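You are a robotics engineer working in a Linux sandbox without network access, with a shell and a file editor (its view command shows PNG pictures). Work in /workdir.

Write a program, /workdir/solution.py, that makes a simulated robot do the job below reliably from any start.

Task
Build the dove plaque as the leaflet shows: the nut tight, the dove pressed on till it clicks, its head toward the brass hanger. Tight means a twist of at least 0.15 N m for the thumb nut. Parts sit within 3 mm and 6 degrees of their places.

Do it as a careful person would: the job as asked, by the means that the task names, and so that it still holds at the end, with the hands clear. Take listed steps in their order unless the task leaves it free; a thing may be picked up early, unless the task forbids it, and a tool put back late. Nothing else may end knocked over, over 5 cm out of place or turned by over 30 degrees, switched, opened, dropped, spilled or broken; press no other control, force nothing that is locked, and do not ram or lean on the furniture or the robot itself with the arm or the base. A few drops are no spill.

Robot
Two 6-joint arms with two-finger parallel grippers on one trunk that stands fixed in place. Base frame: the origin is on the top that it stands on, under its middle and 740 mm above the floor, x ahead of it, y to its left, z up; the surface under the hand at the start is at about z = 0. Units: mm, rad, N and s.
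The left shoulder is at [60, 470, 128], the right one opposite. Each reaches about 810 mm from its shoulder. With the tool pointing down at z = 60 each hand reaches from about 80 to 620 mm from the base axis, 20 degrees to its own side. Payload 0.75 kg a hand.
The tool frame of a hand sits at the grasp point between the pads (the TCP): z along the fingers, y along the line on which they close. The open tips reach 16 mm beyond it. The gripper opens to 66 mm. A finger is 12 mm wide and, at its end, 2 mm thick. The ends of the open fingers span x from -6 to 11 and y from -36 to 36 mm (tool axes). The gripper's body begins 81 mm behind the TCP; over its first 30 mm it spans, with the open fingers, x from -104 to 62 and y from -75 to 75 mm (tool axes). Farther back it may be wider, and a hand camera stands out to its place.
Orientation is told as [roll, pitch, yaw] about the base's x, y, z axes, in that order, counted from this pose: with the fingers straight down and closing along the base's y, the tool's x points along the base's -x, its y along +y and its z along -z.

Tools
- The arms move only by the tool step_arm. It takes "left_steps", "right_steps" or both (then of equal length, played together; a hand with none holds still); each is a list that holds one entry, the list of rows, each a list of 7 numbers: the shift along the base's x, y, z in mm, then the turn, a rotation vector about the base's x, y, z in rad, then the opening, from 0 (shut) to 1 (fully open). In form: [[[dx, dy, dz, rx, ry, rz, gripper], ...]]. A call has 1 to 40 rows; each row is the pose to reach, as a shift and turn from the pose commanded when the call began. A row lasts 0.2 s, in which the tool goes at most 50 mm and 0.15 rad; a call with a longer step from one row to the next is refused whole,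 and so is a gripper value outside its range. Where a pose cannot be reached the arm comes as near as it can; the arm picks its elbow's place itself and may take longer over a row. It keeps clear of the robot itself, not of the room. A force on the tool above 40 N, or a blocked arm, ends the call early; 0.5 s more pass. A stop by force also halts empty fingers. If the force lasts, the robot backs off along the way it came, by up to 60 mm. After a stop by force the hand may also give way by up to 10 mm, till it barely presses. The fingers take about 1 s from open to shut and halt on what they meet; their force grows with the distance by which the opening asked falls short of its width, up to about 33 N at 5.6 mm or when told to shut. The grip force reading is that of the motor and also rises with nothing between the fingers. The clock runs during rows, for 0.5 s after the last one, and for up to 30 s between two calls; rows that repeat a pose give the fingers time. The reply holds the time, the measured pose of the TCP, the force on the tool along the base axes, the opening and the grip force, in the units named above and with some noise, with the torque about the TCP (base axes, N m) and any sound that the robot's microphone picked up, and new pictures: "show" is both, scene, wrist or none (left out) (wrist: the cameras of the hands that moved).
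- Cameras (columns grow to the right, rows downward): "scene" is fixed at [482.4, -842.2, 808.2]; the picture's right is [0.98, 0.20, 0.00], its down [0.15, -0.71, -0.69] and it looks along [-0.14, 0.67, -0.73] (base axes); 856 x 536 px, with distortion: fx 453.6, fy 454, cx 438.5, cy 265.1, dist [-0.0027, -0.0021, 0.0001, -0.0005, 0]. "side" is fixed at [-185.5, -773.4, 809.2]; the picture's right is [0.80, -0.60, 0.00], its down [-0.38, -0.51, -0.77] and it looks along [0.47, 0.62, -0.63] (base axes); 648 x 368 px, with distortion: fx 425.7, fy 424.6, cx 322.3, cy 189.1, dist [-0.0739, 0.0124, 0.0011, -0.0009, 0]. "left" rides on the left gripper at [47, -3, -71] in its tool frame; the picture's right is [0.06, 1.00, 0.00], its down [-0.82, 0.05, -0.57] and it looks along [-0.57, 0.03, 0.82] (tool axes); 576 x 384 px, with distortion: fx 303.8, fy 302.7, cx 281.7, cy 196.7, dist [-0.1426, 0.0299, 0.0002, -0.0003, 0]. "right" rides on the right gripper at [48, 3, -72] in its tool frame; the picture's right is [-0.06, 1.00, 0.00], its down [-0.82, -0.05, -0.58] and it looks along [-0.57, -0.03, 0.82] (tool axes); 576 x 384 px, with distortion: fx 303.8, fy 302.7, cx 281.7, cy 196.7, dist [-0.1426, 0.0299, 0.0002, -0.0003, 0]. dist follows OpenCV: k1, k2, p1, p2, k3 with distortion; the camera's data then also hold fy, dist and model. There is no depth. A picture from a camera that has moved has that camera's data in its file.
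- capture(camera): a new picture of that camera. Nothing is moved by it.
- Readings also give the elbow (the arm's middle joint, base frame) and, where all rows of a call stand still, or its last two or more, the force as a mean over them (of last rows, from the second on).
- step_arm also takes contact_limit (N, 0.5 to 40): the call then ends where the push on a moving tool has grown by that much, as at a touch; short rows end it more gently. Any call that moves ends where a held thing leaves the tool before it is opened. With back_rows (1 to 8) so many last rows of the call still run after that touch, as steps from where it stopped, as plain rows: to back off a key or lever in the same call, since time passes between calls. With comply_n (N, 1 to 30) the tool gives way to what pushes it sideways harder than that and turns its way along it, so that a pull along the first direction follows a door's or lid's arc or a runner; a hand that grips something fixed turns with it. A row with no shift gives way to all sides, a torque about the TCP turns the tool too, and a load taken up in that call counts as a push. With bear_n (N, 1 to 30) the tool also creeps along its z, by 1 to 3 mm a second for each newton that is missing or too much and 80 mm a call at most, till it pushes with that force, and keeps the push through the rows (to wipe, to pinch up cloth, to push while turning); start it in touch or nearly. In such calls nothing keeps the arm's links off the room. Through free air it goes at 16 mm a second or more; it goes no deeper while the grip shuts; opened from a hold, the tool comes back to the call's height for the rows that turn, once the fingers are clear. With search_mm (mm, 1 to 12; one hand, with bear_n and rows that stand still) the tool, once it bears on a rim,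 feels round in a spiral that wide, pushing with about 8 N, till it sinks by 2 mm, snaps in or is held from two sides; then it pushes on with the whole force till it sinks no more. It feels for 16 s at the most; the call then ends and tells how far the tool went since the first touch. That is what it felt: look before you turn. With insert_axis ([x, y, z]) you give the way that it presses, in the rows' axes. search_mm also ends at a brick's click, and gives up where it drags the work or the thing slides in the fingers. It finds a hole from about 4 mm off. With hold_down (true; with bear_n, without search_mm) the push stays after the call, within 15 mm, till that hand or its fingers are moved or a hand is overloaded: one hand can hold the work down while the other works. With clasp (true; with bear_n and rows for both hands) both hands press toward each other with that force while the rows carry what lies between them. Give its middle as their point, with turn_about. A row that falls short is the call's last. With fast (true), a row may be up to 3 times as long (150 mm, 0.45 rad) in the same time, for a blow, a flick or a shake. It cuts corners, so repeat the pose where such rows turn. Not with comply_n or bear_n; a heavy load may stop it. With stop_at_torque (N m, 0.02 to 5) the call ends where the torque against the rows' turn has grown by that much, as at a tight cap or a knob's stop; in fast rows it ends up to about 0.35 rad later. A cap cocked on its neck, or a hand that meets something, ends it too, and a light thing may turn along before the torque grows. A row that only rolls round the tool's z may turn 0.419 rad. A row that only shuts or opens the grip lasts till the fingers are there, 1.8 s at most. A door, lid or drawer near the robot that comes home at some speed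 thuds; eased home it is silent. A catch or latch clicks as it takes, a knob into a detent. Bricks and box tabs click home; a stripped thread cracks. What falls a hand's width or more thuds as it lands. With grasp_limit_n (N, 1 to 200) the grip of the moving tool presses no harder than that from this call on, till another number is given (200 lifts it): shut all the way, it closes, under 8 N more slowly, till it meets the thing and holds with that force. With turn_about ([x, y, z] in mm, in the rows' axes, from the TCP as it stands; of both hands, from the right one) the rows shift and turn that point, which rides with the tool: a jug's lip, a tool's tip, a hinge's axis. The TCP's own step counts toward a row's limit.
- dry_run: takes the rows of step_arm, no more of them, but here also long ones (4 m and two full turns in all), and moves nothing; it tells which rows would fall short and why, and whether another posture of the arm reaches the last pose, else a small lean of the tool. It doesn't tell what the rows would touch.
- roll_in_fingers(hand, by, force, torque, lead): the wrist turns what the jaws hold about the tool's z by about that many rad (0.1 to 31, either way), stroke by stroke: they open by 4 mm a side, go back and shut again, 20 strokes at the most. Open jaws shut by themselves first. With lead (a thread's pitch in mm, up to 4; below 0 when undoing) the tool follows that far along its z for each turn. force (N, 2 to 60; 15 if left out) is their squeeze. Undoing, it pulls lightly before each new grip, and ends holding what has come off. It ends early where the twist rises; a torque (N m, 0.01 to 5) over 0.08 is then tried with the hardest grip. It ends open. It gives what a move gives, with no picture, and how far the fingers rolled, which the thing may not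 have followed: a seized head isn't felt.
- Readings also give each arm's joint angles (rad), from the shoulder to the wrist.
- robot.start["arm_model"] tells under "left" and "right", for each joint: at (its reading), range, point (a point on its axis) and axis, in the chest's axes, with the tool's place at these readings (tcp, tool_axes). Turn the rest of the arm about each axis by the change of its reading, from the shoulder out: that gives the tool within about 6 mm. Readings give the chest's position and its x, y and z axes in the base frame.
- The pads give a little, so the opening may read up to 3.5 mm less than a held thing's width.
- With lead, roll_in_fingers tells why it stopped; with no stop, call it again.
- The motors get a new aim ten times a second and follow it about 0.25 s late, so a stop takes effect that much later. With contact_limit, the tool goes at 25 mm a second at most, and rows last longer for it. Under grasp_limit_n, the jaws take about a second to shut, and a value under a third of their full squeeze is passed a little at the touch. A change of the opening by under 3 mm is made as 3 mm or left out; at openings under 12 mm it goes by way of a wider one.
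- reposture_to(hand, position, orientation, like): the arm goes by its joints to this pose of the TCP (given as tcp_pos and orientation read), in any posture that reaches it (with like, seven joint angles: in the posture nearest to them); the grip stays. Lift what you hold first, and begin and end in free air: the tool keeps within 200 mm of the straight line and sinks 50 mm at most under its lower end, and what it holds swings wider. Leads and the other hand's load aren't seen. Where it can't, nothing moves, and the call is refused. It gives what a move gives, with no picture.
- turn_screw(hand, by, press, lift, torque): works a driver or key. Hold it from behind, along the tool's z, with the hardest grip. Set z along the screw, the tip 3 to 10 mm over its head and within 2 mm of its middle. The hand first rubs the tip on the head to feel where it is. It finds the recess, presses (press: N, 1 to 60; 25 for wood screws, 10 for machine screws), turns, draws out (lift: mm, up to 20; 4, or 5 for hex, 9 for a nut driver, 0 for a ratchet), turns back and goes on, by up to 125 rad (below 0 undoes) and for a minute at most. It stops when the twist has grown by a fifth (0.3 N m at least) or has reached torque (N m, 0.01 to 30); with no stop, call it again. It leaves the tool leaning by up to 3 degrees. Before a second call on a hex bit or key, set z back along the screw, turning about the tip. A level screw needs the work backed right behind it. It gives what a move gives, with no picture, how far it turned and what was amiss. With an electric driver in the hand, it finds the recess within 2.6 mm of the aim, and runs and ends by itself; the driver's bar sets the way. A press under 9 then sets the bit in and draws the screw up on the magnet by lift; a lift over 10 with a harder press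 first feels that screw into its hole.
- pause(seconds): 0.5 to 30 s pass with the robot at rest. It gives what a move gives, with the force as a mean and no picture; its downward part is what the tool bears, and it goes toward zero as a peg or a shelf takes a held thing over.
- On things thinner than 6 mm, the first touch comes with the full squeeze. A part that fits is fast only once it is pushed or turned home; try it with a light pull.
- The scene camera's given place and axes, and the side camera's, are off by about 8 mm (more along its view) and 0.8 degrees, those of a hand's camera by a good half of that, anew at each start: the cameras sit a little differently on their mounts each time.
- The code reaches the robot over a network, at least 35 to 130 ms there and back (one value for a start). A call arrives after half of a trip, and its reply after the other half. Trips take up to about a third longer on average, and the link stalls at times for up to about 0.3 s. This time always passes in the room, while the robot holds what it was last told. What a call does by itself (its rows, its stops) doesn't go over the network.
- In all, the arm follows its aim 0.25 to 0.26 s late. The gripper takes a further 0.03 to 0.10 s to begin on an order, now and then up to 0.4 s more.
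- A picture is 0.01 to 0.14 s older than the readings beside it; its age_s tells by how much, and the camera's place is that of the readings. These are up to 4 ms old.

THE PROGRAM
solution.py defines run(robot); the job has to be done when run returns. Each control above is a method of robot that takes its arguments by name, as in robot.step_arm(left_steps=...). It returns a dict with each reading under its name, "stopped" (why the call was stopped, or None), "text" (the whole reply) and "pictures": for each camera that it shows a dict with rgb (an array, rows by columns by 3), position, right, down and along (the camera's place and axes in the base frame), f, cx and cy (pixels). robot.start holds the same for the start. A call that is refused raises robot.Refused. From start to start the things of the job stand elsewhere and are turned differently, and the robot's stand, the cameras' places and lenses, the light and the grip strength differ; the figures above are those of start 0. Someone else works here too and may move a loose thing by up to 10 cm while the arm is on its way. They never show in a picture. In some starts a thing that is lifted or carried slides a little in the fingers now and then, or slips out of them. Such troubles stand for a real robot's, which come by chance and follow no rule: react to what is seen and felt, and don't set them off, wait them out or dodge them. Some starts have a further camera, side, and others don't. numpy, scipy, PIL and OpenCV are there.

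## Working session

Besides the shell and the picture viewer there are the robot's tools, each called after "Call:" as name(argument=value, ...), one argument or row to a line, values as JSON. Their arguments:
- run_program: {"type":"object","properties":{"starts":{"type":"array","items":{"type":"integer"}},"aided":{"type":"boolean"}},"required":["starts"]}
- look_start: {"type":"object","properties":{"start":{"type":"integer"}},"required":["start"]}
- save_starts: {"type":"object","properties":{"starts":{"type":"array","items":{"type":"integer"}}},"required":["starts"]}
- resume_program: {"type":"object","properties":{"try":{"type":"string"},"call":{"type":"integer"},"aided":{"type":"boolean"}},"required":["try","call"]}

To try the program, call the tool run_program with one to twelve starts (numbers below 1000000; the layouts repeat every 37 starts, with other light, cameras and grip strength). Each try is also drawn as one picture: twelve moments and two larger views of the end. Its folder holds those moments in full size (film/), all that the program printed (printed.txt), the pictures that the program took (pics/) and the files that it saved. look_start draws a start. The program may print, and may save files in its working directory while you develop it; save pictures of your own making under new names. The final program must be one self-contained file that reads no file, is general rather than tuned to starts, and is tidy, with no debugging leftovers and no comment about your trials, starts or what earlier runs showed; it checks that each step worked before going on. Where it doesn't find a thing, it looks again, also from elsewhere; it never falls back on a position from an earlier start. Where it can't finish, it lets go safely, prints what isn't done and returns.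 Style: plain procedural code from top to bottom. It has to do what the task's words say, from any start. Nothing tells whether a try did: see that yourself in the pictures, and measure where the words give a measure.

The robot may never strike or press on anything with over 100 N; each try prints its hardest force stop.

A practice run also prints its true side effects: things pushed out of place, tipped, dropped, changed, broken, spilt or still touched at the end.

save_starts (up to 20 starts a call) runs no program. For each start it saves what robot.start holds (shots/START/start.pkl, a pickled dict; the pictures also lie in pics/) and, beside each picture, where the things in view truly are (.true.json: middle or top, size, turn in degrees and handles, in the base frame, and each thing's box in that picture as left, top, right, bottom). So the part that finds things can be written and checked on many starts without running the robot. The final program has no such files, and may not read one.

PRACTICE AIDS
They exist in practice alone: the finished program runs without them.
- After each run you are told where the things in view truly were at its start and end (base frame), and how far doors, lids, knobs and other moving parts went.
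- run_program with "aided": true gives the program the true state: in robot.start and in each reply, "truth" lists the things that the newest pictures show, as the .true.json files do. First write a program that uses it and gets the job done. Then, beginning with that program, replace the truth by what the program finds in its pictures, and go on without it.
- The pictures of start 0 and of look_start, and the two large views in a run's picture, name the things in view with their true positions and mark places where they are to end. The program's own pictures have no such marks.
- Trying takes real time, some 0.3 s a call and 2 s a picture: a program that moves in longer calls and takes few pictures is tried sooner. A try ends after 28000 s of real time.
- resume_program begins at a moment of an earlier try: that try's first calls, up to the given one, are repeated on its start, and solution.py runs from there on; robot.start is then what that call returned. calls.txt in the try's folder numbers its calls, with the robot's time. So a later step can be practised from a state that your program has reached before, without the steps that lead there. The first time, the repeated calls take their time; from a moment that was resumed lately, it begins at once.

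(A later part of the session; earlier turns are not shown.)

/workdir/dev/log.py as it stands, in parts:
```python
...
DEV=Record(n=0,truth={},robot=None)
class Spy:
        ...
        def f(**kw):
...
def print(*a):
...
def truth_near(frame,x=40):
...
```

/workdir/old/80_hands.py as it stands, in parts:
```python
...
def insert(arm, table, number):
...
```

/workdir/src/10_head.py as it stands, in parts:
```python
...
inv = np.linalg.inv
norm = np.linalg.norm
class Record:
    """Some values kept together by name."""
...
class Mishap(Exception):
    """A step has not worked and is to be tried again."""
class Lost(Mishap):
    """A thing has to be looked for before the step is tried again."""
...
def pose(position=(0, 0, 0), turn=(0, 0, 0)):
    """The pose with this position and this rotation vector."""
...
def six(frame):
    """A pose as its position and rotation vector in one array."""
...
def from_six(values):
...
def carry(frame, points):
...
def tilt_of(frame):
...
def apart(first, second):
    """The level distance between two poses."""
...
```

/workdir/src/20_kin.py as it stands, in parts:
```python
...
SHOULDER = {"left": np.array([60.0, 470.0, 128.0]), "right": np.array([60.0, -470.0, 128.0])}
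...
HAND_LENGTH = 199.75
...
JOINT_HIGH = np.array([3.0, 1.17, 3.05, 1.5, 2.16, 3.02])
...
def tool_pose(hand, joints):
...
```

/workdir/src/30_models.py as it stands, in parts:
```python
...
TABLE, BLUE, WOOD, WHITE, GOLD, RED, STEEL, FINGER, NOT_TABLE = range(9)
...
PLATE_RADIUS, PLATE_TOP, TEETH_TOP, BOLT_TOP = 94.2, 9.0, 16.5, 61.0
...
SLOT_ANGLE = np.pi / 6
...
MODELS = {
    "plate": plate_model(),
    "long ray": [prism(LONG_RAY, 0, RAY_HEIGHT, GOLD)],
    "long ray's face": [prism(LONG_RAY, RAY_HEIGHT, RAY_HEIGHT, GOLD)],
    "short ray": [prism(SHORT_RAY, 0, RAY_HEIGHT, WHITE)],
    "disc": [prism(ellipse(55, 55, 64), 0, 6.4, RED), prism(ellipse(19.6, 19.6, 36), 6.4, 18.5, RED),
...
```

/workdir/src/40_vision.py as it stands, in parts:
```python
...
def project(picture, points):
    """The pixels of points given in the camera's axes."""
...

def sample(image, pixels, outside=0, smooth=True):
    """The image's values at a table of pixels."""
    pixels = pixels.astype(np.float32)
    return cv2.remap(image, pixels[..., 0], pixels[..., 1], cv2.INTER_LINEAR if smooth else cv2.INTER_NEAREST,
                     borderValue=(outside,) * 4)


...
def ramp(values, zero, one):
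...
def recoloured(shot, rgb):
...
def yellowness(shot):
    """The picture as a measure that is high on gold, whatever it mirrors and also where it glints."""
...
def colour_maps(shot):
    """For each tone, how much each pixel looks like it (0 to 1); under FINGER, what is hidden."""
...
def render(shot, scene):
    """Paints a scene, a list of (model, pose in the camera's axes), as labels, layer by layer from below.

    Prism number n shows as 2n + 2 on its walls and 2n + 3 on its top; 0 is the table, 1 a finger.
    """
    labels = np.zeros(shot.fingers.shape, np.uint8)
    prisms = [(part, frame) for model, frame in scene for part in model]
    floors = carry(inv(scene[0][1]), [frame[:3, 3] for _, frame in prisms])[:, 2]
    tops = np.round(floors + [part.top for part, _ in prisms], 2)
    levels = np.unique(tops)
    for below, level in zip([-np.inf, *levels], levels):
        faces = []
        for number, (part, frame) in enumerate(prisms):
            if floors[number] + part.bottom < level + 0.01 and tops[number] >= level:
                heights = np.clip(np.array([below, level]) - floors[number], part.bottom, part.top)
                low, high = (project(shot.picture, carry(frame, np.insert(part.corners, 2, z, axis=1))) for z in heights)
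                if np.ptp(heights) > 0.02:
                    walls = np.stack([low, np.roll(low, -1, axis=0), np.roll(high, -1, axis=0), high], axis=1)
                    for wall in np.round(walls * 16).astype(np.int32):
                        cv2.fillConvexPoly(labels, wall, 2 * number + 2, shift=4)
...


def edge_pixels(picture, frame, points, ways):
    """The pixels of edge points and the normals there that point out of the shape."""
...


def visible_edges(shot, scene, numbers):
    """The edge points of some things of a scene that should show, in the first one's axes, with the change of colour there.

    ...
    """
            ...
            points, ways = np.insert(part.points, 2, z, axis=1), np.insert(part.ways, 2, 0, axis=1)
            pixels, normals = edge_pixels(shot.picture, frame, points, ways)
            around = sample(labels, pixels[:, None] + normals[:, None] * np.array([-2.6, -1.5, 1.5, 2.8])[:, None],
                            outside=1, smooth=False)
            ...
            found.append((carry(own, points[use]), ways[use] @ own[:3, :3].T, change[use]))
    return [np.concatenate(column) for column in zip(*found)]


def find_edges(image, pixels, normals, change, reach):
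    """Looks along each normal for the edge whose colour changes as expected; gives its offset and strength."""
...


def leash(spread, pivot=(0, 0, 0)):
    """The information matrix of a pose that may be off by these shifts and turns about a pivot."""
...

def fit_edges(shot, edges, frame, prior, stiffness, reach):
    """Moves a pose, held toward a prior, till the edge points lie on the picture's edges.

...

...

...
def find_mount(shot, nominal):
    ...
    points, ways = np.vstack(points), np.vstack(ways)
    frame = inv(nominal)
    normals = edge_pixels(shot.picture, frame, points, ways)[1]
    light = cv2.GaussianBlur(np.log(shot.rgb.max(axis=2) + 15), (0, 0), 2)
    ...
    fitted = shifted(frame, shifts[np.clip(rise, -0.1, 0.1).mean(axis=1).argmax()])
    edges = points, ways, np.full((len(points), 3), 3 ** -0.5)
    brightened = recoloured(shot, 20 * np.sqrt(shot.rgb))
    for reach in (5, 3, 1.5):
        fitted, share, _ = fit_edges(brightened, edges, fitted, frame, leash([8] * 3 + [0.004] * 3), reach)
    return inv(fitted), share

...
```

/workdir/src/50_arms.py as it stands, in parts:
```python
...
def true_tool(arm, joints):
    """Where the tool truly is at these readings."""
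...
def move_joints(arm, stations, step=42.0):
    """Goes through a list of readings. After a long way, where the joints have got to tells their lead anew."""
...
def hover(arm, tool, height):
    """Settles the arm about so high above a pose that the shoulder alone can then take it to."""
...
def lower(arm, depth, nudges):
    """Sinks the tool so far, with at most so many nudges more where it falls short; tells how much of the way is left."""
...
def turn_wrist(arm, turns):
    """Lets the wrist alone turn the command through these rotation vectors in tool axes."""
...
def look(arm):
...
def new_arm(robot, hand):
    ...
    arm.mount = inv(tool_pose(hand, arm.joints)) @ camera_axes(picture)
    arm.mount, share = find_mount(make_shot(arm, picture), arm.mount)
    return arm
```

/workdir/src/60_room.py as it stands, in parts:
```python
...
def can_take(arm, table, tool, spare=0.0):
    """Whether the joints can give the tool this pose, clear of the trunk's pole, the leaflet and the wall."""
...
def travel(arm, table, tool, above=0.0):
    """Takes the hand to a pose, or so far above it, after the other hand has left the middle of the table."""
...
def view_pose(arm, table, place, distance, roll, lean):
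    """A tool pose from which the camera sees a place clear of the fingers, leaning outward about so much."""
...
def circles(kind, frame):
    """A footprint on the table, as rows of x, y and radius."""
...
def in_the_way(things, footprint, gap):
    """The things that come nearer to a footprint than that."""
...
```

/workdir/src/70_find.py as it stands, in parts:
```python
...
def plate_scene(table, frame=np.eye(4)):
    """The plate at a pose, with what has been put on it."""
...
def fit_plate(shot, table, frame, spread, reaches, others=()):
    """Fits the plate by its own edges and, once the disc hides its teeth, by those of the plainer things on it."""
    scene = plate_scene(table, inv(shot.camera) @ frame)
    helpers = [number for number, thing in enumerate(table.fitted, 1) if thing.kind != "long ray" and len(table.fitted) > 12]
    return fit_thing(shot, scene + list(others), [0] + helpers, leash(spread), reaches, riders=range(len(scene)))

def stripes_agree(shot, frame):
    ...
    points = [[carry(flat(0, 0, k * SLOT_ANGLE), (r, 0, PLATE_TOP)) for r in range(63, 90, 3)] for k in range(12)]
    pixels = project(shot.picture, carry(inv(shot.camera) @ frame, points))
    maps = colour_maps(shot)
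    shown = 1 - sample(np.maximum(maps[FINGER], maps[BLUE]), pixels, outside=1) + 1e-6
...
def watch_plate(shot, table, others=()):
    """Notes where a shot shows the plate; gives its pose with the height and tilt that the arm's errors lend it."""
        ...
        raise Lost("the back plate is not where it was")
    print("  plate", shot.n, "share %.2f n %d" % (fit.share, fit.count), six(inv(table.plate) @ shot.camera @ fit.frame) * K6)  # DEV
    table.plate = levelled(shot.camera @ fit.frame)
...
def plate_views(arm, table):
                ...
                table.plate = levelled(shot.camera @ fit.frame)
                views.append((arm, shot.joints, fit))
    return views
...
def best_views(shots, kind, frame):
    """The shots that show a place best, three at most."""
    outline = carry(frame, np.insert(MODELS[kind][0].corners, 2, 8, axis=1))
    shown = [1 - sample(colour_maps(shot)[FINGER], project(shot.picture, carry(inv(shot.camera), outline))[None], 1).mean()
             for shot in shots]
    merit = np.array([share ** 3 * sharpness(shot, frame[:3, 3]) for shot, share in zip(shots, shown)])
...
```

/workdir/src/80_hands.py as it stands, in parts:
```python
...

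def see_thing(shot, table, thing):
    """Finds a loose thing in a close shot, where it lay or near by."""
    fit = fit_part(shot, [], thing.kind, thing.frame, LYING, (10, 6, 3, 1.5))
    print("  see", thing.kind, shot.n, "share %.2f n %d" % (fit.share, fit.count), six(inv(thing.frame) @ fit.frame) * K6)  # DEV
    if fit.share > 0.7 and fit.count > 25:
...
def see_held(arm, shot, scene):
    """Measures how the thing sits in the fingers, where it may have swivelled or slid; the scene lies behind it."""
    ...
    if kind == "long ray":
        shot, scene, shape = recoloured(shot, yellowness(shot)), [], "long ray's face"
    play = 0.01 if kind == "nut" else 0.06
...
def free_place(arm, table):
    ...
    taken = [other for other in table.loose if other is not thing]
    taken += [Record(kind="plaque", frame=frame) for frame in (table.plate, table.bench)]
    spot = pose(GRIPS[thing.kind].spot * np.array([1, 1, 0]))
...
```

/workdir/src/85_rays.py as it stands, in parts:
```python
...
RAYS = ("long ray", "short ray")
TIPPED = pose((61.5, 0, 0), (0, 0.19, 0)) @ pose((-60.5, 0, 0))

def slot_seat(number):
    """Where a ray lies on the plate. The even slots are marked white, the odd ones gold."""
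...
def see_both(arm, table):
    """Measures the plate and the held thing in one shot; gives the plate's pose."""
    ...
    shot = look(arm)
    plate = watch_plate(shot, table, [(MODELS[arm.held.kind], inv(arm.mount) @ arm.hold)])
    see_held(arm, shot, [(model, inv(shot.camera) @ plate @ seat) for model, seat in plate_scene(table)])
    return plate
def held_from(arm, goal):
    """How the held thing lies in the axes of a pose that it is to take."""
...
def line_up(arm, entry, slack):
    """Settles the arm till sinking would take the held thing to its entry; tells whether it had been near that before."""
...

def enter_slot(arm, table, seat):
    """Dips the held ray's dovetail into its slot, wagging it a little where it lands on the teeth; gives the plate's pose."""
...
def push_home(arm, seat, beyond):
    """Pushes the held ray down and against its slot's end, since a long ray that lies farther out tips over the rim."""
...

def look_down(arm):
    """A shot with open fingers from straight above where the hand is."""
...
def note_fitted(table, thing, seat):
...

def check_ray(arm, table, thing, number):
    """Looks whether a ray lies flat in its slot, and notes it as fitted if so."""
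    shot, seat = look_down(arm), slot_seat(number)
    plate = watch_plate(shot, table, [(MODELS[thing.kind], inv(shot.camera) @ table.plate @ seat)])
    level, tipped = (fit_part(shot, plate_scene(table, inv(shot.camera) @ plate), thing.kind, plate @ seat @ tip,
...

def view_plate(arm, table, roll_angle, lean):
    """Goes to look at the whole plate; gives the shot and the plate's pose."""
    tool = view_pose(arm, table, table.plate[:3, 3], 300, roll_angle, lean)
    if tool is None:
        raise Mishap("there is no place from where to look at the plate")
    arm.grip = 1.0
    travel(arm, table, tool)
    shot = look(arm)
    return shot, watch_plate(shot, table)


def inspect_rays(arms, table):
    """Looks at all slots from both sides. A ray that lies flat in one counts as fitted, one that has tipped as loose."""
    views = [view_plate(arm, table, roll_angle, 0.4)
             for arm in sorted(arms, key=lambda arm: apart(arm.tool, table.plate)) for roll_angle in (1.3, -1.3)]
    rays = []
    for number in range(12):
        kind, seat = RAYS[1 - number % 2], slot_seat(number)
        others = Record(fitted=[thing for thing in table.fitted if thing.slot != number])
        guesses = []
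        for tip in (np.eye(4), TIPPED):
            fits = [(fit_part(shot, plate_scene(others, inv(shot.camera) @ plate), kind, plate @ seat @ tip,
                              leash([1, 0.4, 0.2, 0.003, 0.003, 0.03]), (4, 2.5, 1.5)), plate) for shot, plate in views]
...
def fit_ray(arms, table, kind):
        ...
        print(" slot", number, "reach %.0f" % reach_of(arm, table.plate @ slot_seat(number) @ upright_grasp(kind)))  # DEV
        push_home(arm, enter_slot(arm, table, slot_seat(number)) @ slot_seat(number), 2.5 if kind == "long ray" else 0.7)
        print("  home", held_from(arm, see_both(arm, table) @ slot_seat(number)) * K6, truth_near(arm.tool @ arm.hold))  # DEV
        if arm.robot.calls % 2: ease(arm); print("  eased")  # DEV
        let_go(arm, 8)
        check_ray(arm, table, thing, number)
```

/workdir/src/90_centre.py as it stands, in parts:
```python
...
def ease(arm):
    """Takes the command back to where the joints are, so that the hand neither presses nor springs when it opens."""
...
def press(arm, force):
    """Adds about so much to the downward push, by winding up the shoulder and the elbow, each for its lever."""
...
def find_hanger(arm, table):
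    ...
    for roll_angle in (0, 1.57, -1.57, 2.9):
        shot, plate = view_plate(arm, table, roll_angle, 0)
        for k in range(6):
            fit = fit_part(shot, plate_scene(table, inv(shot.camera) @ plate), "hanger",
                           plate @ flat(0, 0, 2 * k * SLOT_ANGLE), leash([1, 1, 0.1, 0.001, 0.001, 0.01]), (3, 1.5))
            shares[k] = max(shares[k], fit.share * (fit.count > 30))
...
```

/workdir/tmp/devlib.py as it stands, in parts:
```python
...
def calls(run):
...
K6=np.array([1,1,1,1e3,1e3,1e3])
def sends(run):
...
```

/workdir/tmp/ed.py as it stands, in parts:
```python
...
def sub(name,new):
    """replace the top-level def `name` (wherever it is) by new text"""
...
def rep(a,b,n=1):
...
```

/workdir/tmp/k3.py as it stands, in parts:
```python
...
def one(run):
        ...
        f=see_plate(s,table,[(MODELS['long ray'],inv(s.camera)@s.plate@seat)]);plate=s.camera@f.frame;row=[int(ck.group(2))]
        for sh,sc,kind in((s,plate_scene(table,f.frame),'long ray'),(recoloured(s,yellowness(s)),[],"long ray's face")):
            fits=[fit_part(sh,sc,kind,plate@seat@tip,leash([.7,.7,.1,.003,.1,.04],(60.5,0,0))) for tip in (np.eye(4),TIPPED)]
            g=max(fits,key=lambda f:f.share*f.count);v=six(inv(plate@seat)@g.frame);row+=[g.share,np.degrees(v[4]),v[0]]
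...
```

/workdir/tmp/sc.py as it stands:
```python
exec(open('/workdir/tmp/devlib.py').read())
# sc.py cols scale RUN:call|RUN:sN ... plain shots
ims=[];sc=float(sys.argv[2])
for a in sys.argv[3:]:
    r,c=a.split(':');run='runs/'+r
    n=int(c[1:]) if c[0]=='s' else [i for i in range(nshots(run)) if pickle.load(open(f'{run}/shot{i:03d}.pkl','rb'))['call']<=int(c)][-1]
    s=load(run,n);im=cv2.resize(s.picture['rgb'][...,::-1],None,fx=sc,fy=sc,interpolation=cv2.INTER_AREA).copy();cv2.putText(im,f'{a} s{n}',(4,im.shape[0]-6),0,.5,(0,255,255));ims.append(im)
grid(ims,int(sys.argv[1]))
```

```bash
cd /workdir && for k in "long ray" "short ray" disc nut dove; do echo -n "$k: "; cat runs/026_*/log.txt | grep "^  see $k" | sed -E 's/.*share ([0-9.]+).*/\1/' | sort -n | tr '\n' ' ' | sed 's/0\././g'; echo; done; python3 tmp/sc.py 3 0.7 026_start2:s92 026_start2:s107 026_start2:s108 026_start3:s111 026_start3:s112 026_start3:s113; grep -n -A12 'call 432' runs/026_start2/log.txt | cut -c1-170 | head -30
```

```text
long ray: .00 .01 .07 .49 .50 .52 .52 .53 .56 .70 .73 .77 .77 .81 .82 .83 .84 .85 .86 .86 .86 .87 .87 .88 .88 .88 .88 .88 .88 .88 .89 .89 .89 .90 .90 .90 .91 .91 .91 .91 .91 .91 .91 .91 .91 .92 .92 .92 .92 .92 .92 .93 .93 .93 .93 .93 .93 .93 .93 .93 .93 .94 .94 .94 .94 .94 .94 .94 .94 .94 .94 .94 .94 .94 .94 .94 .94 .95 .95 .95 .95 .95 .95 .95 .95 .95 .96 .96 .96 .96 .96 .96 .96 .96 .96 .97 .97 .97 .97 .97 .97 .97 .97 .97 .97 .97 .98 .98 .98 .98 .98 .98 .98 .98 .98 .98 .98 .98 .98 .98 .98 .98 .98 .98 .98 .98 .99 .99 .99 .99 .99 .99 .99 .99 .99 .99 .99 .99 .99 .99 1.00 1.00 1.00 1.00 1.00 1.00 1.00 1.00 1.00 1.00 1.00 1.00 1.00 1.00 1.00 1.00 1.00 1.00 1.00 1.00 1.00 1.00 1.00 1.00 1.00 1.00 1.00 1.00 1.00 
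short ray: .90 .91 .93 .93 .93 .93 .94 .94 .94 .95 .95 .95 .95 .96 .96 .97 .97 .97 .97 .97 .97 .97 .98 .99 .99 .99 1.00 1.00 1.00 1.00 1.00 1.00 1.00 1.00 1.00 1.00 1.00 
disc: .73 .93 .93 .95 
nut: .93 .95 .99 .99 .99 1.00 1.00 
dove: .81 .84 .90 .93 1.00 
257:  [call 432 step_arm STOPPED: stopped in row 9 (right hand): the held thing left the tool; the commanded pose is now the measured one ]
258:MISHAP the right arm was stopped: stopped in row 9 (right hand): the held thing left the tool; the commanded pose is now the measured one call 432
259-CK 432 4 t 764.7
260-  plate 102 share 0.97 n 960 [12.67 -7.15  1.33 -4.59  0.86  3.44]
261-survey [('long', 0.97), ('disc', 0.94), ('shor', 0.93), ('nut', 0.92), ('shor', 0.9), ('shor', 0.89), ('shor', 0.89), ('shor', 0.88), ('shor', 0.87), ('dove', 0.87), 
262-CK 464 4 t 809.4
263-take long ray right [135.55 -95.18   0.01   0.     0.    -2.11] tilt 0.00 call 464
264-  see long ray 106 share 0.53 n 67 [ 4.4  -0.45  0.    0.01  0.12  1.59]
265-MISHAP the long ray is not where it was call 467
266-CK 467 4 t 827.3
267-  plate 112 share 0.80 n 817 [10.34 10.98  0.77 -0.61  3.85 -3.75]
268-survey [('long', 0.97), ('disc', 0.94), ('nut', 0.93), ('shor', 0.92), ('shor', 0.91), ('shor', 0.9), ('shor', 0.89), ('dove', 0.88), ('shor', 0.88), ('shor', 0.88), 
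269-CK 496 4 t 866.8
270-take long ray right [135.15 -95.86   0.04  -0.     0.    -2.11] tilt 0.00 call 496
```

View /workdir/tmp/a.png

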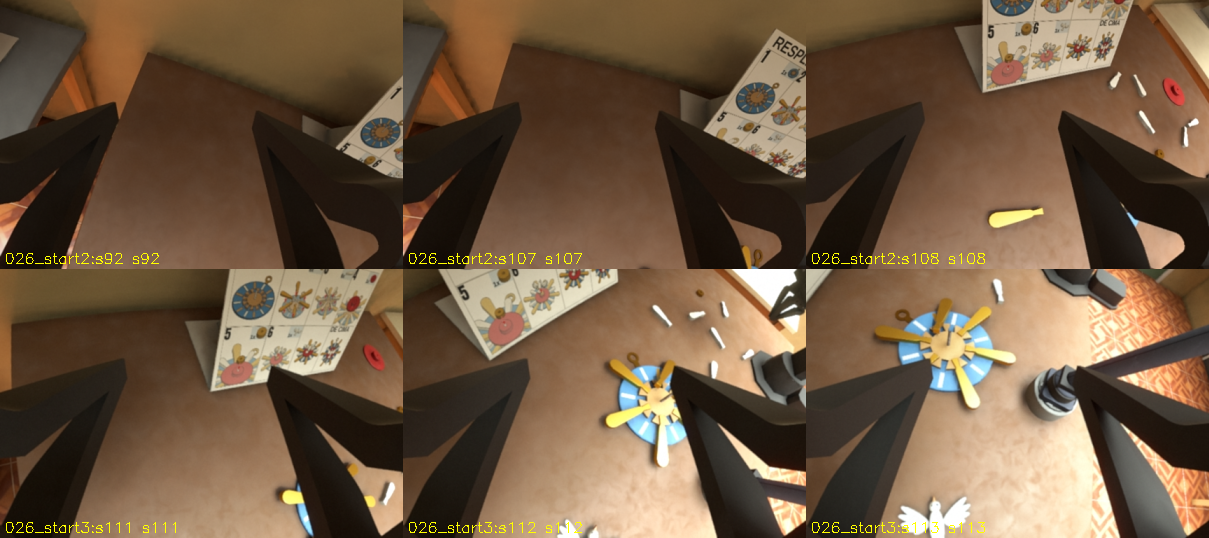

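```bash
cd /workdir && mkdir -p old/src6 && cp src/* old/src6/ && cat > tmp/e1.py <<'EOF'
exec(open('tmp/ed.py').read())
rep('''def sample(image, pixels, outside=0, smooth=True):''','''def pixels_of(shot, frame, points):
    """The pixels of points given in the axes of a pose."""
    return project(shot.picture, carry(inv(shot.camera) @ frame, points))


def sample(image, pixels, outside=0, smooth=True):''')
sub('recoloured','''
def altered(record, **changes):
    return Record(**{**vars(record), **changes})
''')
rep("a list of (model, pose in the camera's axes), as labels","a list of (model, pose), as labels")
rep("low, high = (project(shot.picture, carry(frame, np.insert(part.corners, 2, z, axis=1))) for z in heights)","low, high = (pixels_of(shot, frame, np.insert(part.corners, 2, z, axis=1)) for z in heights)")
sub('edge_pixels','''
def edge_pixels(shot, frame, points, ways):
    """The pixels of edge points and the normals there that point out of the shape."""
    pixels = pixels_of(shot, frame, points)
    along = pixels_of(shot, frame, points + 0.1 * ways) - pixels
    along /= np.maximum(norm(along, axis=1), 1e-9)[:, None]
    return pixels, np.c_[-along[:, 1], along[:, 0]]
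''')
rep("pixels, normals = edge_pixels(shot.picture, frame, points, ways)\n            around","pixels, normals = edge_pixels(shot, frame, points, ways)\n            around")
rep("    return [np.concatenate(column) for column in zip(*found)]","    points, ways, change = (np.concatenate(column) for column in zip(*found))\n    return Record(shot=shot, points=points, ways=ways, change=change)")
sub('find_edges','''
def find_edges(edges, frame, reach):
    """Looks across each edge point for the edge whose colour changes as expected; gives its pixel, normal and strength."""
    pixels, normals = edge_pixels(edges.shot, frame, edges.points, edges.ways)
    steps = np.arange(-reach - 2, reach + 2.01, 0.5)
    profiles = sample(edges.shot.rgb, pixels[:, None] + normals[:, None] * steps[:, None])
    slopes = 2 * gaussian_filter1d(profiles, 1.4, axis=1, order=1)[:, 3:-3]
    steps = steps[3:-3]
    size = norm(slopes, axis=2) + 1e-6
    agreement = np.where(edges.change.any(axis=1)[:, None], np.einsum("nsc,nc->ns", slopes, edges.change) / size, 1)
    strength = size * ramp(agreement, -0.1, 0.4)
    peaks = (strength[:, 1:-1] >= strength[:, :-2]) & (strength[:, 1:-1] > strength[:, 2:])
    merit = peaks * np.sqrt(strength[:, 1:-1]) * np.exp(-0.5 * (steps[1:-1] / (reach + 1)) ** 2)
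    best, rows = merit.argmax(axis=1) + 1, np.arange(len(pixels))
    before, peak, after = (strength[rows, best + k] for k in (-1, 0, 1))
    offset = steps[best] + 0.25 * (before - after) / np.minimum(before - 2 * peak + after, -1e-6)
    return pixels + normals * offset[:, None], normals, peak * (merit.max(axis=1) > 0)
''')
sub('fit_edges','''
def fit_edges(sights, frame, prior, stiffness, reach):
    """Moves a pose, held toward a prior, till the edge points of each shot lie on that picture's edges.

    Gives the pose, the share of the points that have found their edge, and the information matrix.
    """
    goals, normals, strength = map(np.concatenate, zip(*(find_edges(edges, frame, reach) for edges in sights)))
    weight = ramp(strength, 3, 9)
    nudges = np.diag([0.01] * 3 + [0.0001] * 3)

    def misses(trial):
        pixels = np.vstack([pixels_of(edges.shot, trial, edges.points) for edges in sights])
        return ((pixels - goals) * normals).sum(axis=1)

    miss = misses(frame)
    slopes = np.array([(misses(frame @ from_six(nudge)) - miss) / nudge.max() for nudge in nudges]).T
    for scale in np.geomspace(0.6 * reach, 0.2 * reach + 0.1, 6):
        trust = weight / (1 + (miss / scale) ** 2) ** 2
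        information = slopes.T @ (slopes * trust[:, None])
        pull = slopes.T @ (trust * miss) + stiffness @ six(inv(prior) @ frame)
        frame = frame @ from_six(-np.linalg.solve(information + stiffness, pull))
        miss = misses(frame)
    return frame, np.mean((weight > 0.3) & (abs(miss) < 0.9)), information
''')
sub('fit_thing','''
def fit_thing(shots, scene, numbers, stiffness, reaches, riders=()):
    """Fits some things of a scene as one body and gives the first one's pose; the riders merely move with them."""
    scene = list(scene)
    prior = scene[numbers[0]][1]
    fit = Record(frame=prior)
    for reach in reaches:
        sights = [visible_edges(shot, scene, numbers) for shot in shots]
        sights = [edges for edges in sights if len(edges.points) >= 12]
        if not sights:
            return Record(frame=fit.frame, share=0.0, count=0, information=np.zeros((6, 6)))
        before = fit.frame
        fit.frame, fit.share, fit.information = fit_edges(sights, before, prior, stiffness, reach)
        fit.count = int(fit.share * sum(len(edges.points) for edges in sights))
        for number in {*numbers, *riders}:
            scene[number] = (scene[number][0], fit.frame @ inv(before) @ scene[number][1])
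    return fit
''')
sub('fit_part','''
def fit_part(shots, scene, kind, frame, stiffness, reaches=(6, 4, 2.5, 1.5)):
    """Fits a thing that lies about at a pose, before a scene."""
    return fit_thing(shots, scene + [(MODELS[kind], frame)], [len(scene)], stiffness, reaches)
''')
rep('''    frame = inv(nominal)
    normals = edge_pixels(shot.picture, frame, points, ways)[1]''','''    frame, brightened = inv(nominal), altered(shot, rgb=20 * np.sqrt(shot.rgb), camera=np.eye(4))
    normals = edge_pixels(brightened, frame, points, ways)[1]''')
rep('''    edges = points, ways, np.full((len(points), 3), 3 ** -0.5)
    brightened = recoloured(shot, 20 * np.sqrt(shot.rgb))
''','''    edges = Record(shot=brightened, points=points, ways=ways, change=np.full((len(points), 3), 3 ** -0.5))
''')
rep("fit_edges(brightened, edges, fitted,","fit_edges([edges], fitted,")
# --- callers
rep("scene = plate_scene(table, inv(shot.camera) @ frame)","scene = plate_scene(table, frame)")
rep("return fit_thing(shot, scene + list(others)","return fit_thing([shot], scene + list(others)")
rep("pixels = project(shot.picture, carry(inv(shot.camera) @ frame, points))\n    maps","pixels = pixels_of(shot, frame, points)\n    maps")
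rep("shot.camera @ fit.frame","fit.frame",4)
rep("views.append((arm, shot.joints, fit))","views.append((arm, shot.joints, altered(fit, frame=inv(shot.camera) @ fit.frame)))")
rep('''    outline = carry(frame, np.insert(MODELS[kind][0].corners, 2, 8, axis=1))
    shown = [1 - sample(colour_maps(shot)[FINGER], project(shot.picture, carry(inv(shot.camera), outline))[None], 1).mean()
             for shot in shots]''','''    outline = np.insert(MODELS[kind][0].corners, 2, 8, axis=1)
    shown = [1 - sample(colour_maps(shot)[FINGER], pixels_of(shot, frame, [outline]), 1).mean() for shot in shots]''')
rep("fit_part(shot, ","fit_part([shot], ",0)
rep("shot, scene, shape = recoloured(shot, yellowness(shot)), [],","shot, scene, shape = altered(shot, rgb=yellowness(shot)), [],")
rep("inv(arm.mount) @ arm.hold)])","arm.tool @ arm.hold)])")
rep("see_held(arm, shot, [(model, inv(shot.camera) @ plate @ seat) for model, seat in plate_scene(table)])","see_held(arm, shot, plate_scene(table, plate))")
rep("inv(shot.camera) @ table.plate","table.plate",2)
rep("inv(shot.camera) @ plate","plate",0)
EOF
python3 tmp/e1.py && grep -n "shot.camera\|\.shown" src/*.py | cut -c1-170; cat tmp/ry.py; python3 tmp/ry.py '026_start[34]' long | cut -c1-220 | head -30
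```

```text
src/40_vision.py:25:    return project(shot.picture, carry(inv(shot.camera) @ frame, points))
src/40_vision.py:266:    return shot.camera[2, 3] * (100 / norm(points - shot.camera[:3, 3], axis=-1)) ** 3
src/40_vision.py:276:        maps, points = colour_maps(shot), carry(inv(shot.camera), plane).astype(np.float32)
src/70_find.py:72:                views.append((arm, shot.joints, altered(fit, frame=inv(shot.camera) @ fit.frame)))
src/70_find.py:218:                shot.camera = true_tool(shot.arm, shot.joints) @ shot.arm.mount
src/85_rays.py:200:                                  share=np.average([fit.share for fit, _ in fits], weights=[fit.shown + 1e-6 for fit, _ in fits])))
import re,sys,glob
# ry.py GLOB [kind] : one line per insertion
for d in sorted(glob.glob('runs/'+sys.argv[1])):
    t=open(d+'/log.txt').read();print('==',d)
    for b in t.split('\ntake ')[1:]:
        if '\n slot' not in b or (len(sys.argv)>2 and not b.startswith(sys.argv[2])): continue
        def v(k): return [[float(x) for x in m.split()] for m in re.findall(r'\n  '+k+r' \[([^\]]*)\]',b)]
        f=lambda k,i=-1,ix=(0,2):'/'.join('%.1f'%v(k)[i][j] if j<3 else '%d'%v(k)[i][j] for j in ix) if v(k) else '-'
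        ck=re.search(r'CHECK (\d+) share (\S+) tipped (\S+) \[([^\]]*)\] ?(?:TRUE \S+\s+(.*))?',b);h=re.search(r'\n  home .*? z (.*)',b)
        print(b[0],b.split()[2][0],re.search(r'slot (\d+) reach (\d+)',b).groups(),'miss',len(v('miss')),'poke',len(v('poked')),'seen',f('seen',-1,(0,2,4)),'push',f('pushed'),'sunk',f('sunk'),'home',f('home',-1,(0,2,4)),h and h.group(1).replace('tilt ','').replace('.0 ',' '),'|',ck and (ck.group(1)+' '+ck.group(2)+' '+ck.group(3)+' x'+ck.group(4).split()[0]+' '+(ck.group(5) or '').replace('tilt ','')),'E' if 'eased' in b else '','BAD' if 'MISHAP' in b else '')
== runs/026_start3
l l ('3', '424') miss 2 poke 0 seen 1.5/2.1/-11 push -0.2/1.4 sunk -3.6/0.3 home -0.5/-0.1/2 15 1 r 87.6 | 39 0.92 0.74 x-1.54 z 16.0 5 r 88.0  
l l ('5', '427') miss 0 poke 0 seen - push - sunk - home - None | None  BAD
l l ('5', '426') miss 6 poke 0 seen 1.5/3.7/-3 push -1.0/3.0 sunk -3.1/1.0 home -0.9/1.7/19 15 0 r 86.3 | 51 0.97 0.74 x-0.59 z 15.0 1 r 87.7  
l l ('1', '508') miss 7 poke 0 seen 0.2/4.9/11 push -1.5/3.6 sunk -2.5/2.7 home -0.9/3.0/28 15 1 r 87.1 | 58 0.91 0.71 x-0.13 z 15.0 0 r 86.2 E 
l l ('7', '508') miss 2 poke 1 seen 1.4/4.7/-18 push -2.2/5.5 sunk -3.1/1.0 home -2.7/8.5/155 17 10 r 86.0 | 63 0.79 0.84 x-0.53 z 17.0 10 r 86.0 E BAD
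l l ('7', '505') miss 4 poke 0 seen 0.7/2.6/-23 push -1.3/2.4 sunk -3.6/-0.9 home -0.1/-0.9/4 15 2 r 87.9 | 69 0.78 0.94 x-1.14 z 15.0 0 r 87.0 E BAD
l l ('7', '503') miss 3 poke 0 seen 0.2/1.3/-13 push -0.3/0.6 sunk -2.6/-0.7 home 0.1/-1.0/1 15 2 r 87.5 | 75 0.93 0.88 x-1.25 z 15.0 1 r 87.5  
l l ('9', '567') miss 4 poke 0 seen -0.9/5.6/9 push -2.4/3.6 sunk -3.9/2.6 home -1.0/2.2/24 15 0 r 87.2 | 84 0.98 0.77 x-0.88 z 15.0 0 r 87.2  
l l ('11', '567') miss 1 poke 0 seen 0.2/5.6/-11 push -1.3/5.8 sunk -3.9/0.3 home -0.5/0.8/15 15 1 r 87.1 | 89 0.96 0.51 x-0.47 z 15.0 1 r 87.8 E 
l l ('5', '416') miss 4 poke 0 seen 1.4/2.5/-8 push -0.8/2.2 sunk -3.2/0.6 home -0.9/1.2/13 15 0 r 87.7 | 100 0.91 0.80 x-0.95 z 15.0 0 r 87.7 E 
l l ('3', '419') miss 2 poke 0 seen 2.0/5.3/18 push -1.1/5.0 sunk -3.5/2.0 home -0.6/1.8/32 15 2 r 88.2 | 105 0.98 0.48 x-0.59 z 15.0 0 r 87.2 E 
== runs/026_start4
l l ('9', '573') miss 2 poke 0 seen -0.7/5.6/0 push -1.8/5.3 sunk -6.0/2.0 home -0.4/-0.5/-2 15 0 r 87.2 | 37 1.00 0.57 x-1.21 z 15.0 0 r 87.2 E 
l l ('3', '420') miss 6 poke 0 seen 0.6/3.6/31 push -0.8/2.7 sunk -2.0/2.3 home -0.5/2.3/43 15 2 r 86.4 | 42 0.97 0.79 x-1.08 z 15.0 1 r 86.4  
l l ('5', '425') miss 2 poke 0 seen 0.9/-0.4/-25 push 0.6/-1.2 sunk -2.0/-0.8 home -0.0/-1.7/-9 15 1 r 87.7 | 47 0.74 0.91 x-1.22 z 15.0 0 r 87.7 E BAD
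l l ('5', '427') miss 2 poke 0 seen 1.4/2.7/-9 push -0.2/1.4 sunk -3.5/-0.5 home -0.1/-0.6/10 15 1 r 87.6 | 53 0.85 0.97 x-1.64 z 15.0 1 r 86.9  BAD
l l ('5', '428') miss 3 poke 0 seen 1.6/3.5/-11 push -0.8/3.0 sunk -3.0/-0.3 home -0.1/-0.9/3 15 1 r 87.4 | 59 0.80 0.92 x-0.88 z 15.0 0 r 88.0 E BAD
l l ('5', '430') miss 6 poke 0 seen 0.8/2.7/-18 push -0.7/1.6 sunk -1.9/-2.0 home 0.3/-2.0/-13 15 1 r 87.3 | 65 0.89 0.80 x-0.72 z 15.0 0 r 87.3 E 
l l ('7', '507') miss 2 poke 0 seen 0.6/4.4/-4 push -0.3/4.3 sunk -2.8/0.7 home -0.4/3.5/75 16 5 r 87.6 | 70 0.73 0.61 x2.88 z 16.0 11 r 88.6  BAD
l l ('7', '507') miss 2 poke 0 seen 0.7/3.7/-12 push -0.9/4.1 sunk -1.9/0.5 home -2.2/8.4/154 17 10 r 85.7 | 76 0.77 0.79 x0.48 z 17.0 10 r 86.4 E BAD
l l ('7', '506') miss 5 poke 0 seen -0.0/4.5/-6 push -0.1/4.0 sunk -1.2/0.2 home -0.4/3.5/76 16 5 r 87.5 | 82 0.57 0.90 x-3.14 z 16.0 5 r 87.2 E BAD
l l ('7', '504') miss 5 poke 0 seen 0.6/3.6/-13 push -1.0/3.6 sunk -2.2/-1.0 home -0.1/-0.6/8 15 2 r 87.2 | 88 0.67 0.92 x-1.7 z 15.0 1 r 87.2  BAD
l l ('7', '500') miss 2 poke 0 seen 0.2/4.6/-9 push -0.5/4.9 sunk -1.4/0.8 home -1.9/8.2/152 17 10 r 85.9 | 94 0.75 0.85 x0.18 z 17.0 10 r 85.9 E BAD
l l ('7', '499') miss 4 poke 0 seen 0.5/4.8/-4 push -2.3/5.7 sunk -2.6/1.6 home -2.7/9.2/163 17 10 r 85.6 | 100 0.75 0.73 x0.1 z 17.0 10 r 85.6 E 
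l l ('1', '515') miss 1 poke 0 seen 0.5/2.7/-7 push -1.9/1.4 sunk -3.6/1.6 home -0.5/1.2/14 15 1 r 87.1 | 105 1.00 0.46 x-0.13 z 15.0 0 r 88.4 E 
l l ('11', '575') miss 4 poke 0 seen -0.4/1.1/26 push -0.5/1.3 sunk -3.0/2.0 home -0.3/0.9/20 15 1 r 86.6 | 112 0.94 0.46 x-0.54 z 15.0 1 r 86.6 E 
l r ('7', '462') miss 2 poke 0 seen 1.6/1.9/-6 push -1.2/2.8 sunk -2.0/0.7 home -0.2/-0.2/7 15 1 r 87.5 | 122 0.79 0.83 x-0.92 z 15.0 0 r 86.9  BAD
l r ('7', '464') miss 2 poke 0 seen 1.4/2.6/-10 push -0.2/2.6 sunk -3.8/0.6 home -0.3/0.2/11 15 2 r 86.5 | 128 0.70 0.86 x-1.11 z 15.0 1 r 87.8  BAD
l r ('7', '466') miss 2 poke 0 seen 1.4/2.1/-11 push -1.6/2.7 sunk -2.7/-0.5 home -0.2/-0.1/7 15 1 r 87.6 | 134 0.76 0.93 x-1.8 z 15.0 2 r 87.2  BAD
```

```bash
cd /workdir && cat > tmp/e2.py <<'EOF'
exec(open('tmp/ed.py').read())
rep('TIPPED = pose((61.5, 0, 0), (0, 0.19, 0)) @ pose((-60.5, 0, 0))','RIM = np.array([60.0, 0.0, 0.0])')
rep('''def see_thing(shot, table, thing):''','''def look_across(arm, table):
    """Another shot of what is under the hand, with the camera swung round to one side."""
    for angle in np.outer((1.4, 0.9, 0.5), (-1, 1)).ravel() * np.copysign(1, arm.joints[5]):
        way = np.linspace(arm.joints, arm.joints + (0, 0, 0, 0, 0, angle), 5)[1:]
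        if abs(way[-1][5]) < JOINT_HIGH[5] and all(can_take(arm, table, true_tool(arm, joints)) for joints in way):
            move_joints(arm, [way[-1]])
            break
    return look(arm)


def see_thing(shot, table, thing):''')
sub('enter_slot','''
def dip_into_slot(arm, table, seat):
    """Lines the held ray's dovetail up over its slot and lowers it."""
    entry = seat @ pose((0.9, 0, TEETH_TOP - PLATE_TOP), (0, -0.005, 0))
    travel(arm, table, table.plate @ entry @ inv(arm.hold), above=16)
    for _ in range(6):
        hover(arm, table.plate @ entry @ inv(arm.hold), 11)
        plate = see_both(arm, table)
        tool = plate @ entry @ inv(arm.hold)
        if not can_take(arm, table, tool) or tilt_of(arm.hold) > 0.15:
            break
        if apart(tool, arm.tool) > 12:
            travel(arm, table, tool, above=16)
        elif line_up(arm, plate @ entry, (0.7, 0.6)):
            lower(arm, held_from(arm, plate @ seat)[2] - 2, 1)
            print("  dipped", held_from(arm, plate @ seat) * K6)  # DEV
            return
    raise Mishap(f"the {arm.held.kind} cannot be put in as it is held")


def wag_in(arm, seat):
    """Wags a dovetail that has landed on the teeth across its slot, bearing down lightly so that it drops in."""
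    ease(arm)
    off = held_from(arm, seat)
    turn_wrist(arm, [np.array([off[1], off[0] - 1.3, 0]) / HAND_LENGTH])
    press(arm, 2)
    turn_wrist(arm, [(0, 0, wag) for wag in (0.025, 0.05, 0, -0.025, -0.05, 0, 0.02, 0)])
''')
rep('''def look_down(arm):''','''def seat_ray(arm, table, seat):
    """Works the held ray into its slot till it is seen to lie on the slot's floor."""
    dip_into_slot(arm, table, seat)
    pushed = False
    for _ in range(7):
        goal = see_both(arm, table) @ seat
        off = held_from(arm, goal)
        print("  home" if pushed else "  seen", off * K6, truth_near(arm.tool @ arm.hold))  # DEV
        if off[2] > 4.2 or off[4] > 0.06:
            wag_in(arm, goal)
            pushed = False
        elif not pushed:
            push_home(arm, goal, 2.5 if arm.held.kind == "long ray" else 0.7)
            pushed = True
        else:
            return
    raise Mishap(f"the {arm.held.kind} did not go into its slot")


def look_down(arm):''')
sub('check_ray','''
def in_plate_axes(shot, table, others=()):
    """The shot with its camera's pose told in the axes of the plate that it shows."""
    return altered(shot, camera=inv(watch_plate(shot, table, others)) @ shot.camera)


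def see_slot(shots, table, number):
    """The ray in a slot, as shots from several sides show it in the plate's axes; None if there is none."""
    kind, seat = RAYS[1 - number % 2], slot_seat(number)
    scene = plate_scene(Record(fitted=[ray for ray in table.fitted if ray.slot != number]))
    fit = max((fit_part(shots, scene, kind, seat @ pose(RIM, (0, tip, 0)) @ pose(-RIM),
                        leash([1, 0.7, 0.1, 0.003, 0.02, 0.03], RIM)) for tip in (0, 0.09, 0.18)), key=lambda fit: fit.share)
    off = six(inv(seat @ pose(RIM)) @ fit.frame @ pose(RIM))
    print("  SLOT", number, shots[0].n, len(shots), "share %.2f n %d" % (fit.share, fit.count), off * K6, truth_near(table.plate @ fit.frame))  # DEV
    if fit.share < 0.55:
        return None
    return Record(kind=kind, slot=number, seat=fit.frame, frame=table.plate @ fit.frame,
                  flat=norm(off[:3]) < 2.8 and off[4] < 0.07)


def check_ray(arm, table, thing, number):
    """Looks from two sides whether a ray lies flat in its slot, and notes it as fitted if so."""
    expected = [(MODELS[thing.kind], table.plate @ slot_seat(number))]
    shots = [in_plate_axes(shot, table, expected) for shot in (look_down(arm), look_across(arm, table))]
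    ray = see_slot(shots, table, number)
    if ray is None:
        raise Lost(f"the {thing.kind} is not in its slot")
    thing.frame, thing.slot = ray.frame, number
    if not ray.flat:
        raise Mishap(f"the {thing.kind} does not lie flat in its slot")
    note_fitted(table, thing, ray.seat)
''')
sub('view_plate','''
def view_plate(arm, table, roll_angle, lean):
    """Goes to look at the whole plate; gives the shot in the plate's axes."""
    tool = view_pose(arm, table, table.plate[:3, 3], 300, roll_angle, lean)
    if tool is None:
        raise Mishap("there is no place from where to look at the plate")
    arm.grip = 1.0
    travel(arm, table, tool)
    return in_plate_axes(look(arm), table)
''')
sub('inspect_rays','''
def inspect_rays(arms, table):
    """Looks at all slots from both sides. A ray that lies flat in one counts as fitted, one that has tipped as loose."""
    shots = [view_plate(arm, table, roll_angle, 0.4)
             for arm in sorted(arms, key=lambda arm: apart(arm.tool, table.plate)) for roll_angle in (1.3, -1.3)]
    rays = list(filter(None, (see_slot(shots, table, number) for number in range(12))))
    table.fitted = [ray for ray in rays if ray.flat]
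    table.loose = [thing for thing in table.loose if not in_the_way(rays, circles(thing.kind, thing.frame), -12)]
    table.loose += [ray for ray in rays if not ray.flat]
    table.inspected = True
''')
rep('''        push_home(arm, enter_slot(arm, table, slot_seat(number)) @ slot_seat(number), 2.5 if kind == "long ray" else 0.7)
        print("  home", held_from(arm, see_both(arm, table) @ slot_seat(number)) * K6, truth_near(arm.tool @ arm.hold))  # DEV
        if arm.robot.calls % 2: ease(arm); print("  eased")  # DEV
''','''        seat_ray(arm, table, slot_seat(number))
        ease(arm)
''')
rep('''        shot, plate = view_plate(arm, table, roll_angle, 0)
        for k in range(6):
            fit = fit_part([shot], plate_scene(table, plate), "hanger",
                           plate @ flat(0, 0, 2 * k * SLOT_ANGLE), leash([1, 1, 0.1, 0.001, 0.001, 0.01]), (3, 1.5))''','''        shot = view_plate(arm, table, roll_angle, 0)
        for k in range(6):
            fit = fit_part([shot], plate_scene(table), "hanger", flat(0, 0, 2 * k * SLOT_ANGLE),
                           leash([1, 1, 0.1, 0.001, 0.001, 0.01]), (3, 1.5))''')
rep("    return inv(fitted), share","    return inv(fitted)")
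rep("fitted, share, _ = fit_edges([edges], fitted, frame, leash([8] * 3 + [0.004] * 3), reach)","fitted = fit_edges([edges], fitted, frame, leash([8] * 3 + [0.004] * 3), reach)[0]")
rep("arm.mount, share = find_mount","arm.mount = find_mount")
EOF
python3 tmp/e2.py && cat > tmp/f1.py <<'EOF'
exec(open('/workdir/tmp/devlib.py').read())
# force while lowering in reach_down (sink sequence followed by set_grip from close_on)
R=[]
for run in sorted(glob.glob('runs/026_*')):
    S=sends(run);C=calls(run)
    for i,s in enumerate(S):
        if s.fn=='set_grip' and s.fn2=='close_on':
            j=i-1;f=[]
            while S[j].fn=='sink': f.append(C[S[j].call][2][s.hand+'_contact_force'][2]);j-=1
            r=norm(tool_pose(s.hand,s.q0)[:2,3]-SHOULDER[s.hand][:2]);R.append((r,len(f),max(f),f[-1]))
R=np.array(R)
for a,b in ((0,200),(200,280),(280,380),(380,480),(480,800)):
    x=R[(R[:,0]>a)&(R[:,0]<=b)];print(a,b,len(x),'n',np.bincount(x[:,1].astype(int)),'max',np.percentile(x[:,2],[10,50,90,100]),'first',np.percentile(x[:,3],[0,50,100]))
EOF
python3 tmp/f1.py
```

```text
0 200 3 n [0 0 3] max [3.74 5.5  6.3  6.5 ] first [3.2 4.1 4.9]
200 280 36 n [ 0  0 31  5] max [3.9  5.5  6.65 8.9 ] first [1.4 4.6 7.1]
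280 380 66 n [ 0  0 61  5] max [2.85 4.5  5.95 9.  ] first [0.4 3.7 6. ]
380 480 64 n [ 0  0 51 13] max [2.79 4.   5.4  6.  ] first [0.2  3.45 5.7 ]
480 800 45 n [ 0  3 34  6  0  0  2] max [2.  3.6 5.4 8.7] first [-1.3  2.9  8.7]
```

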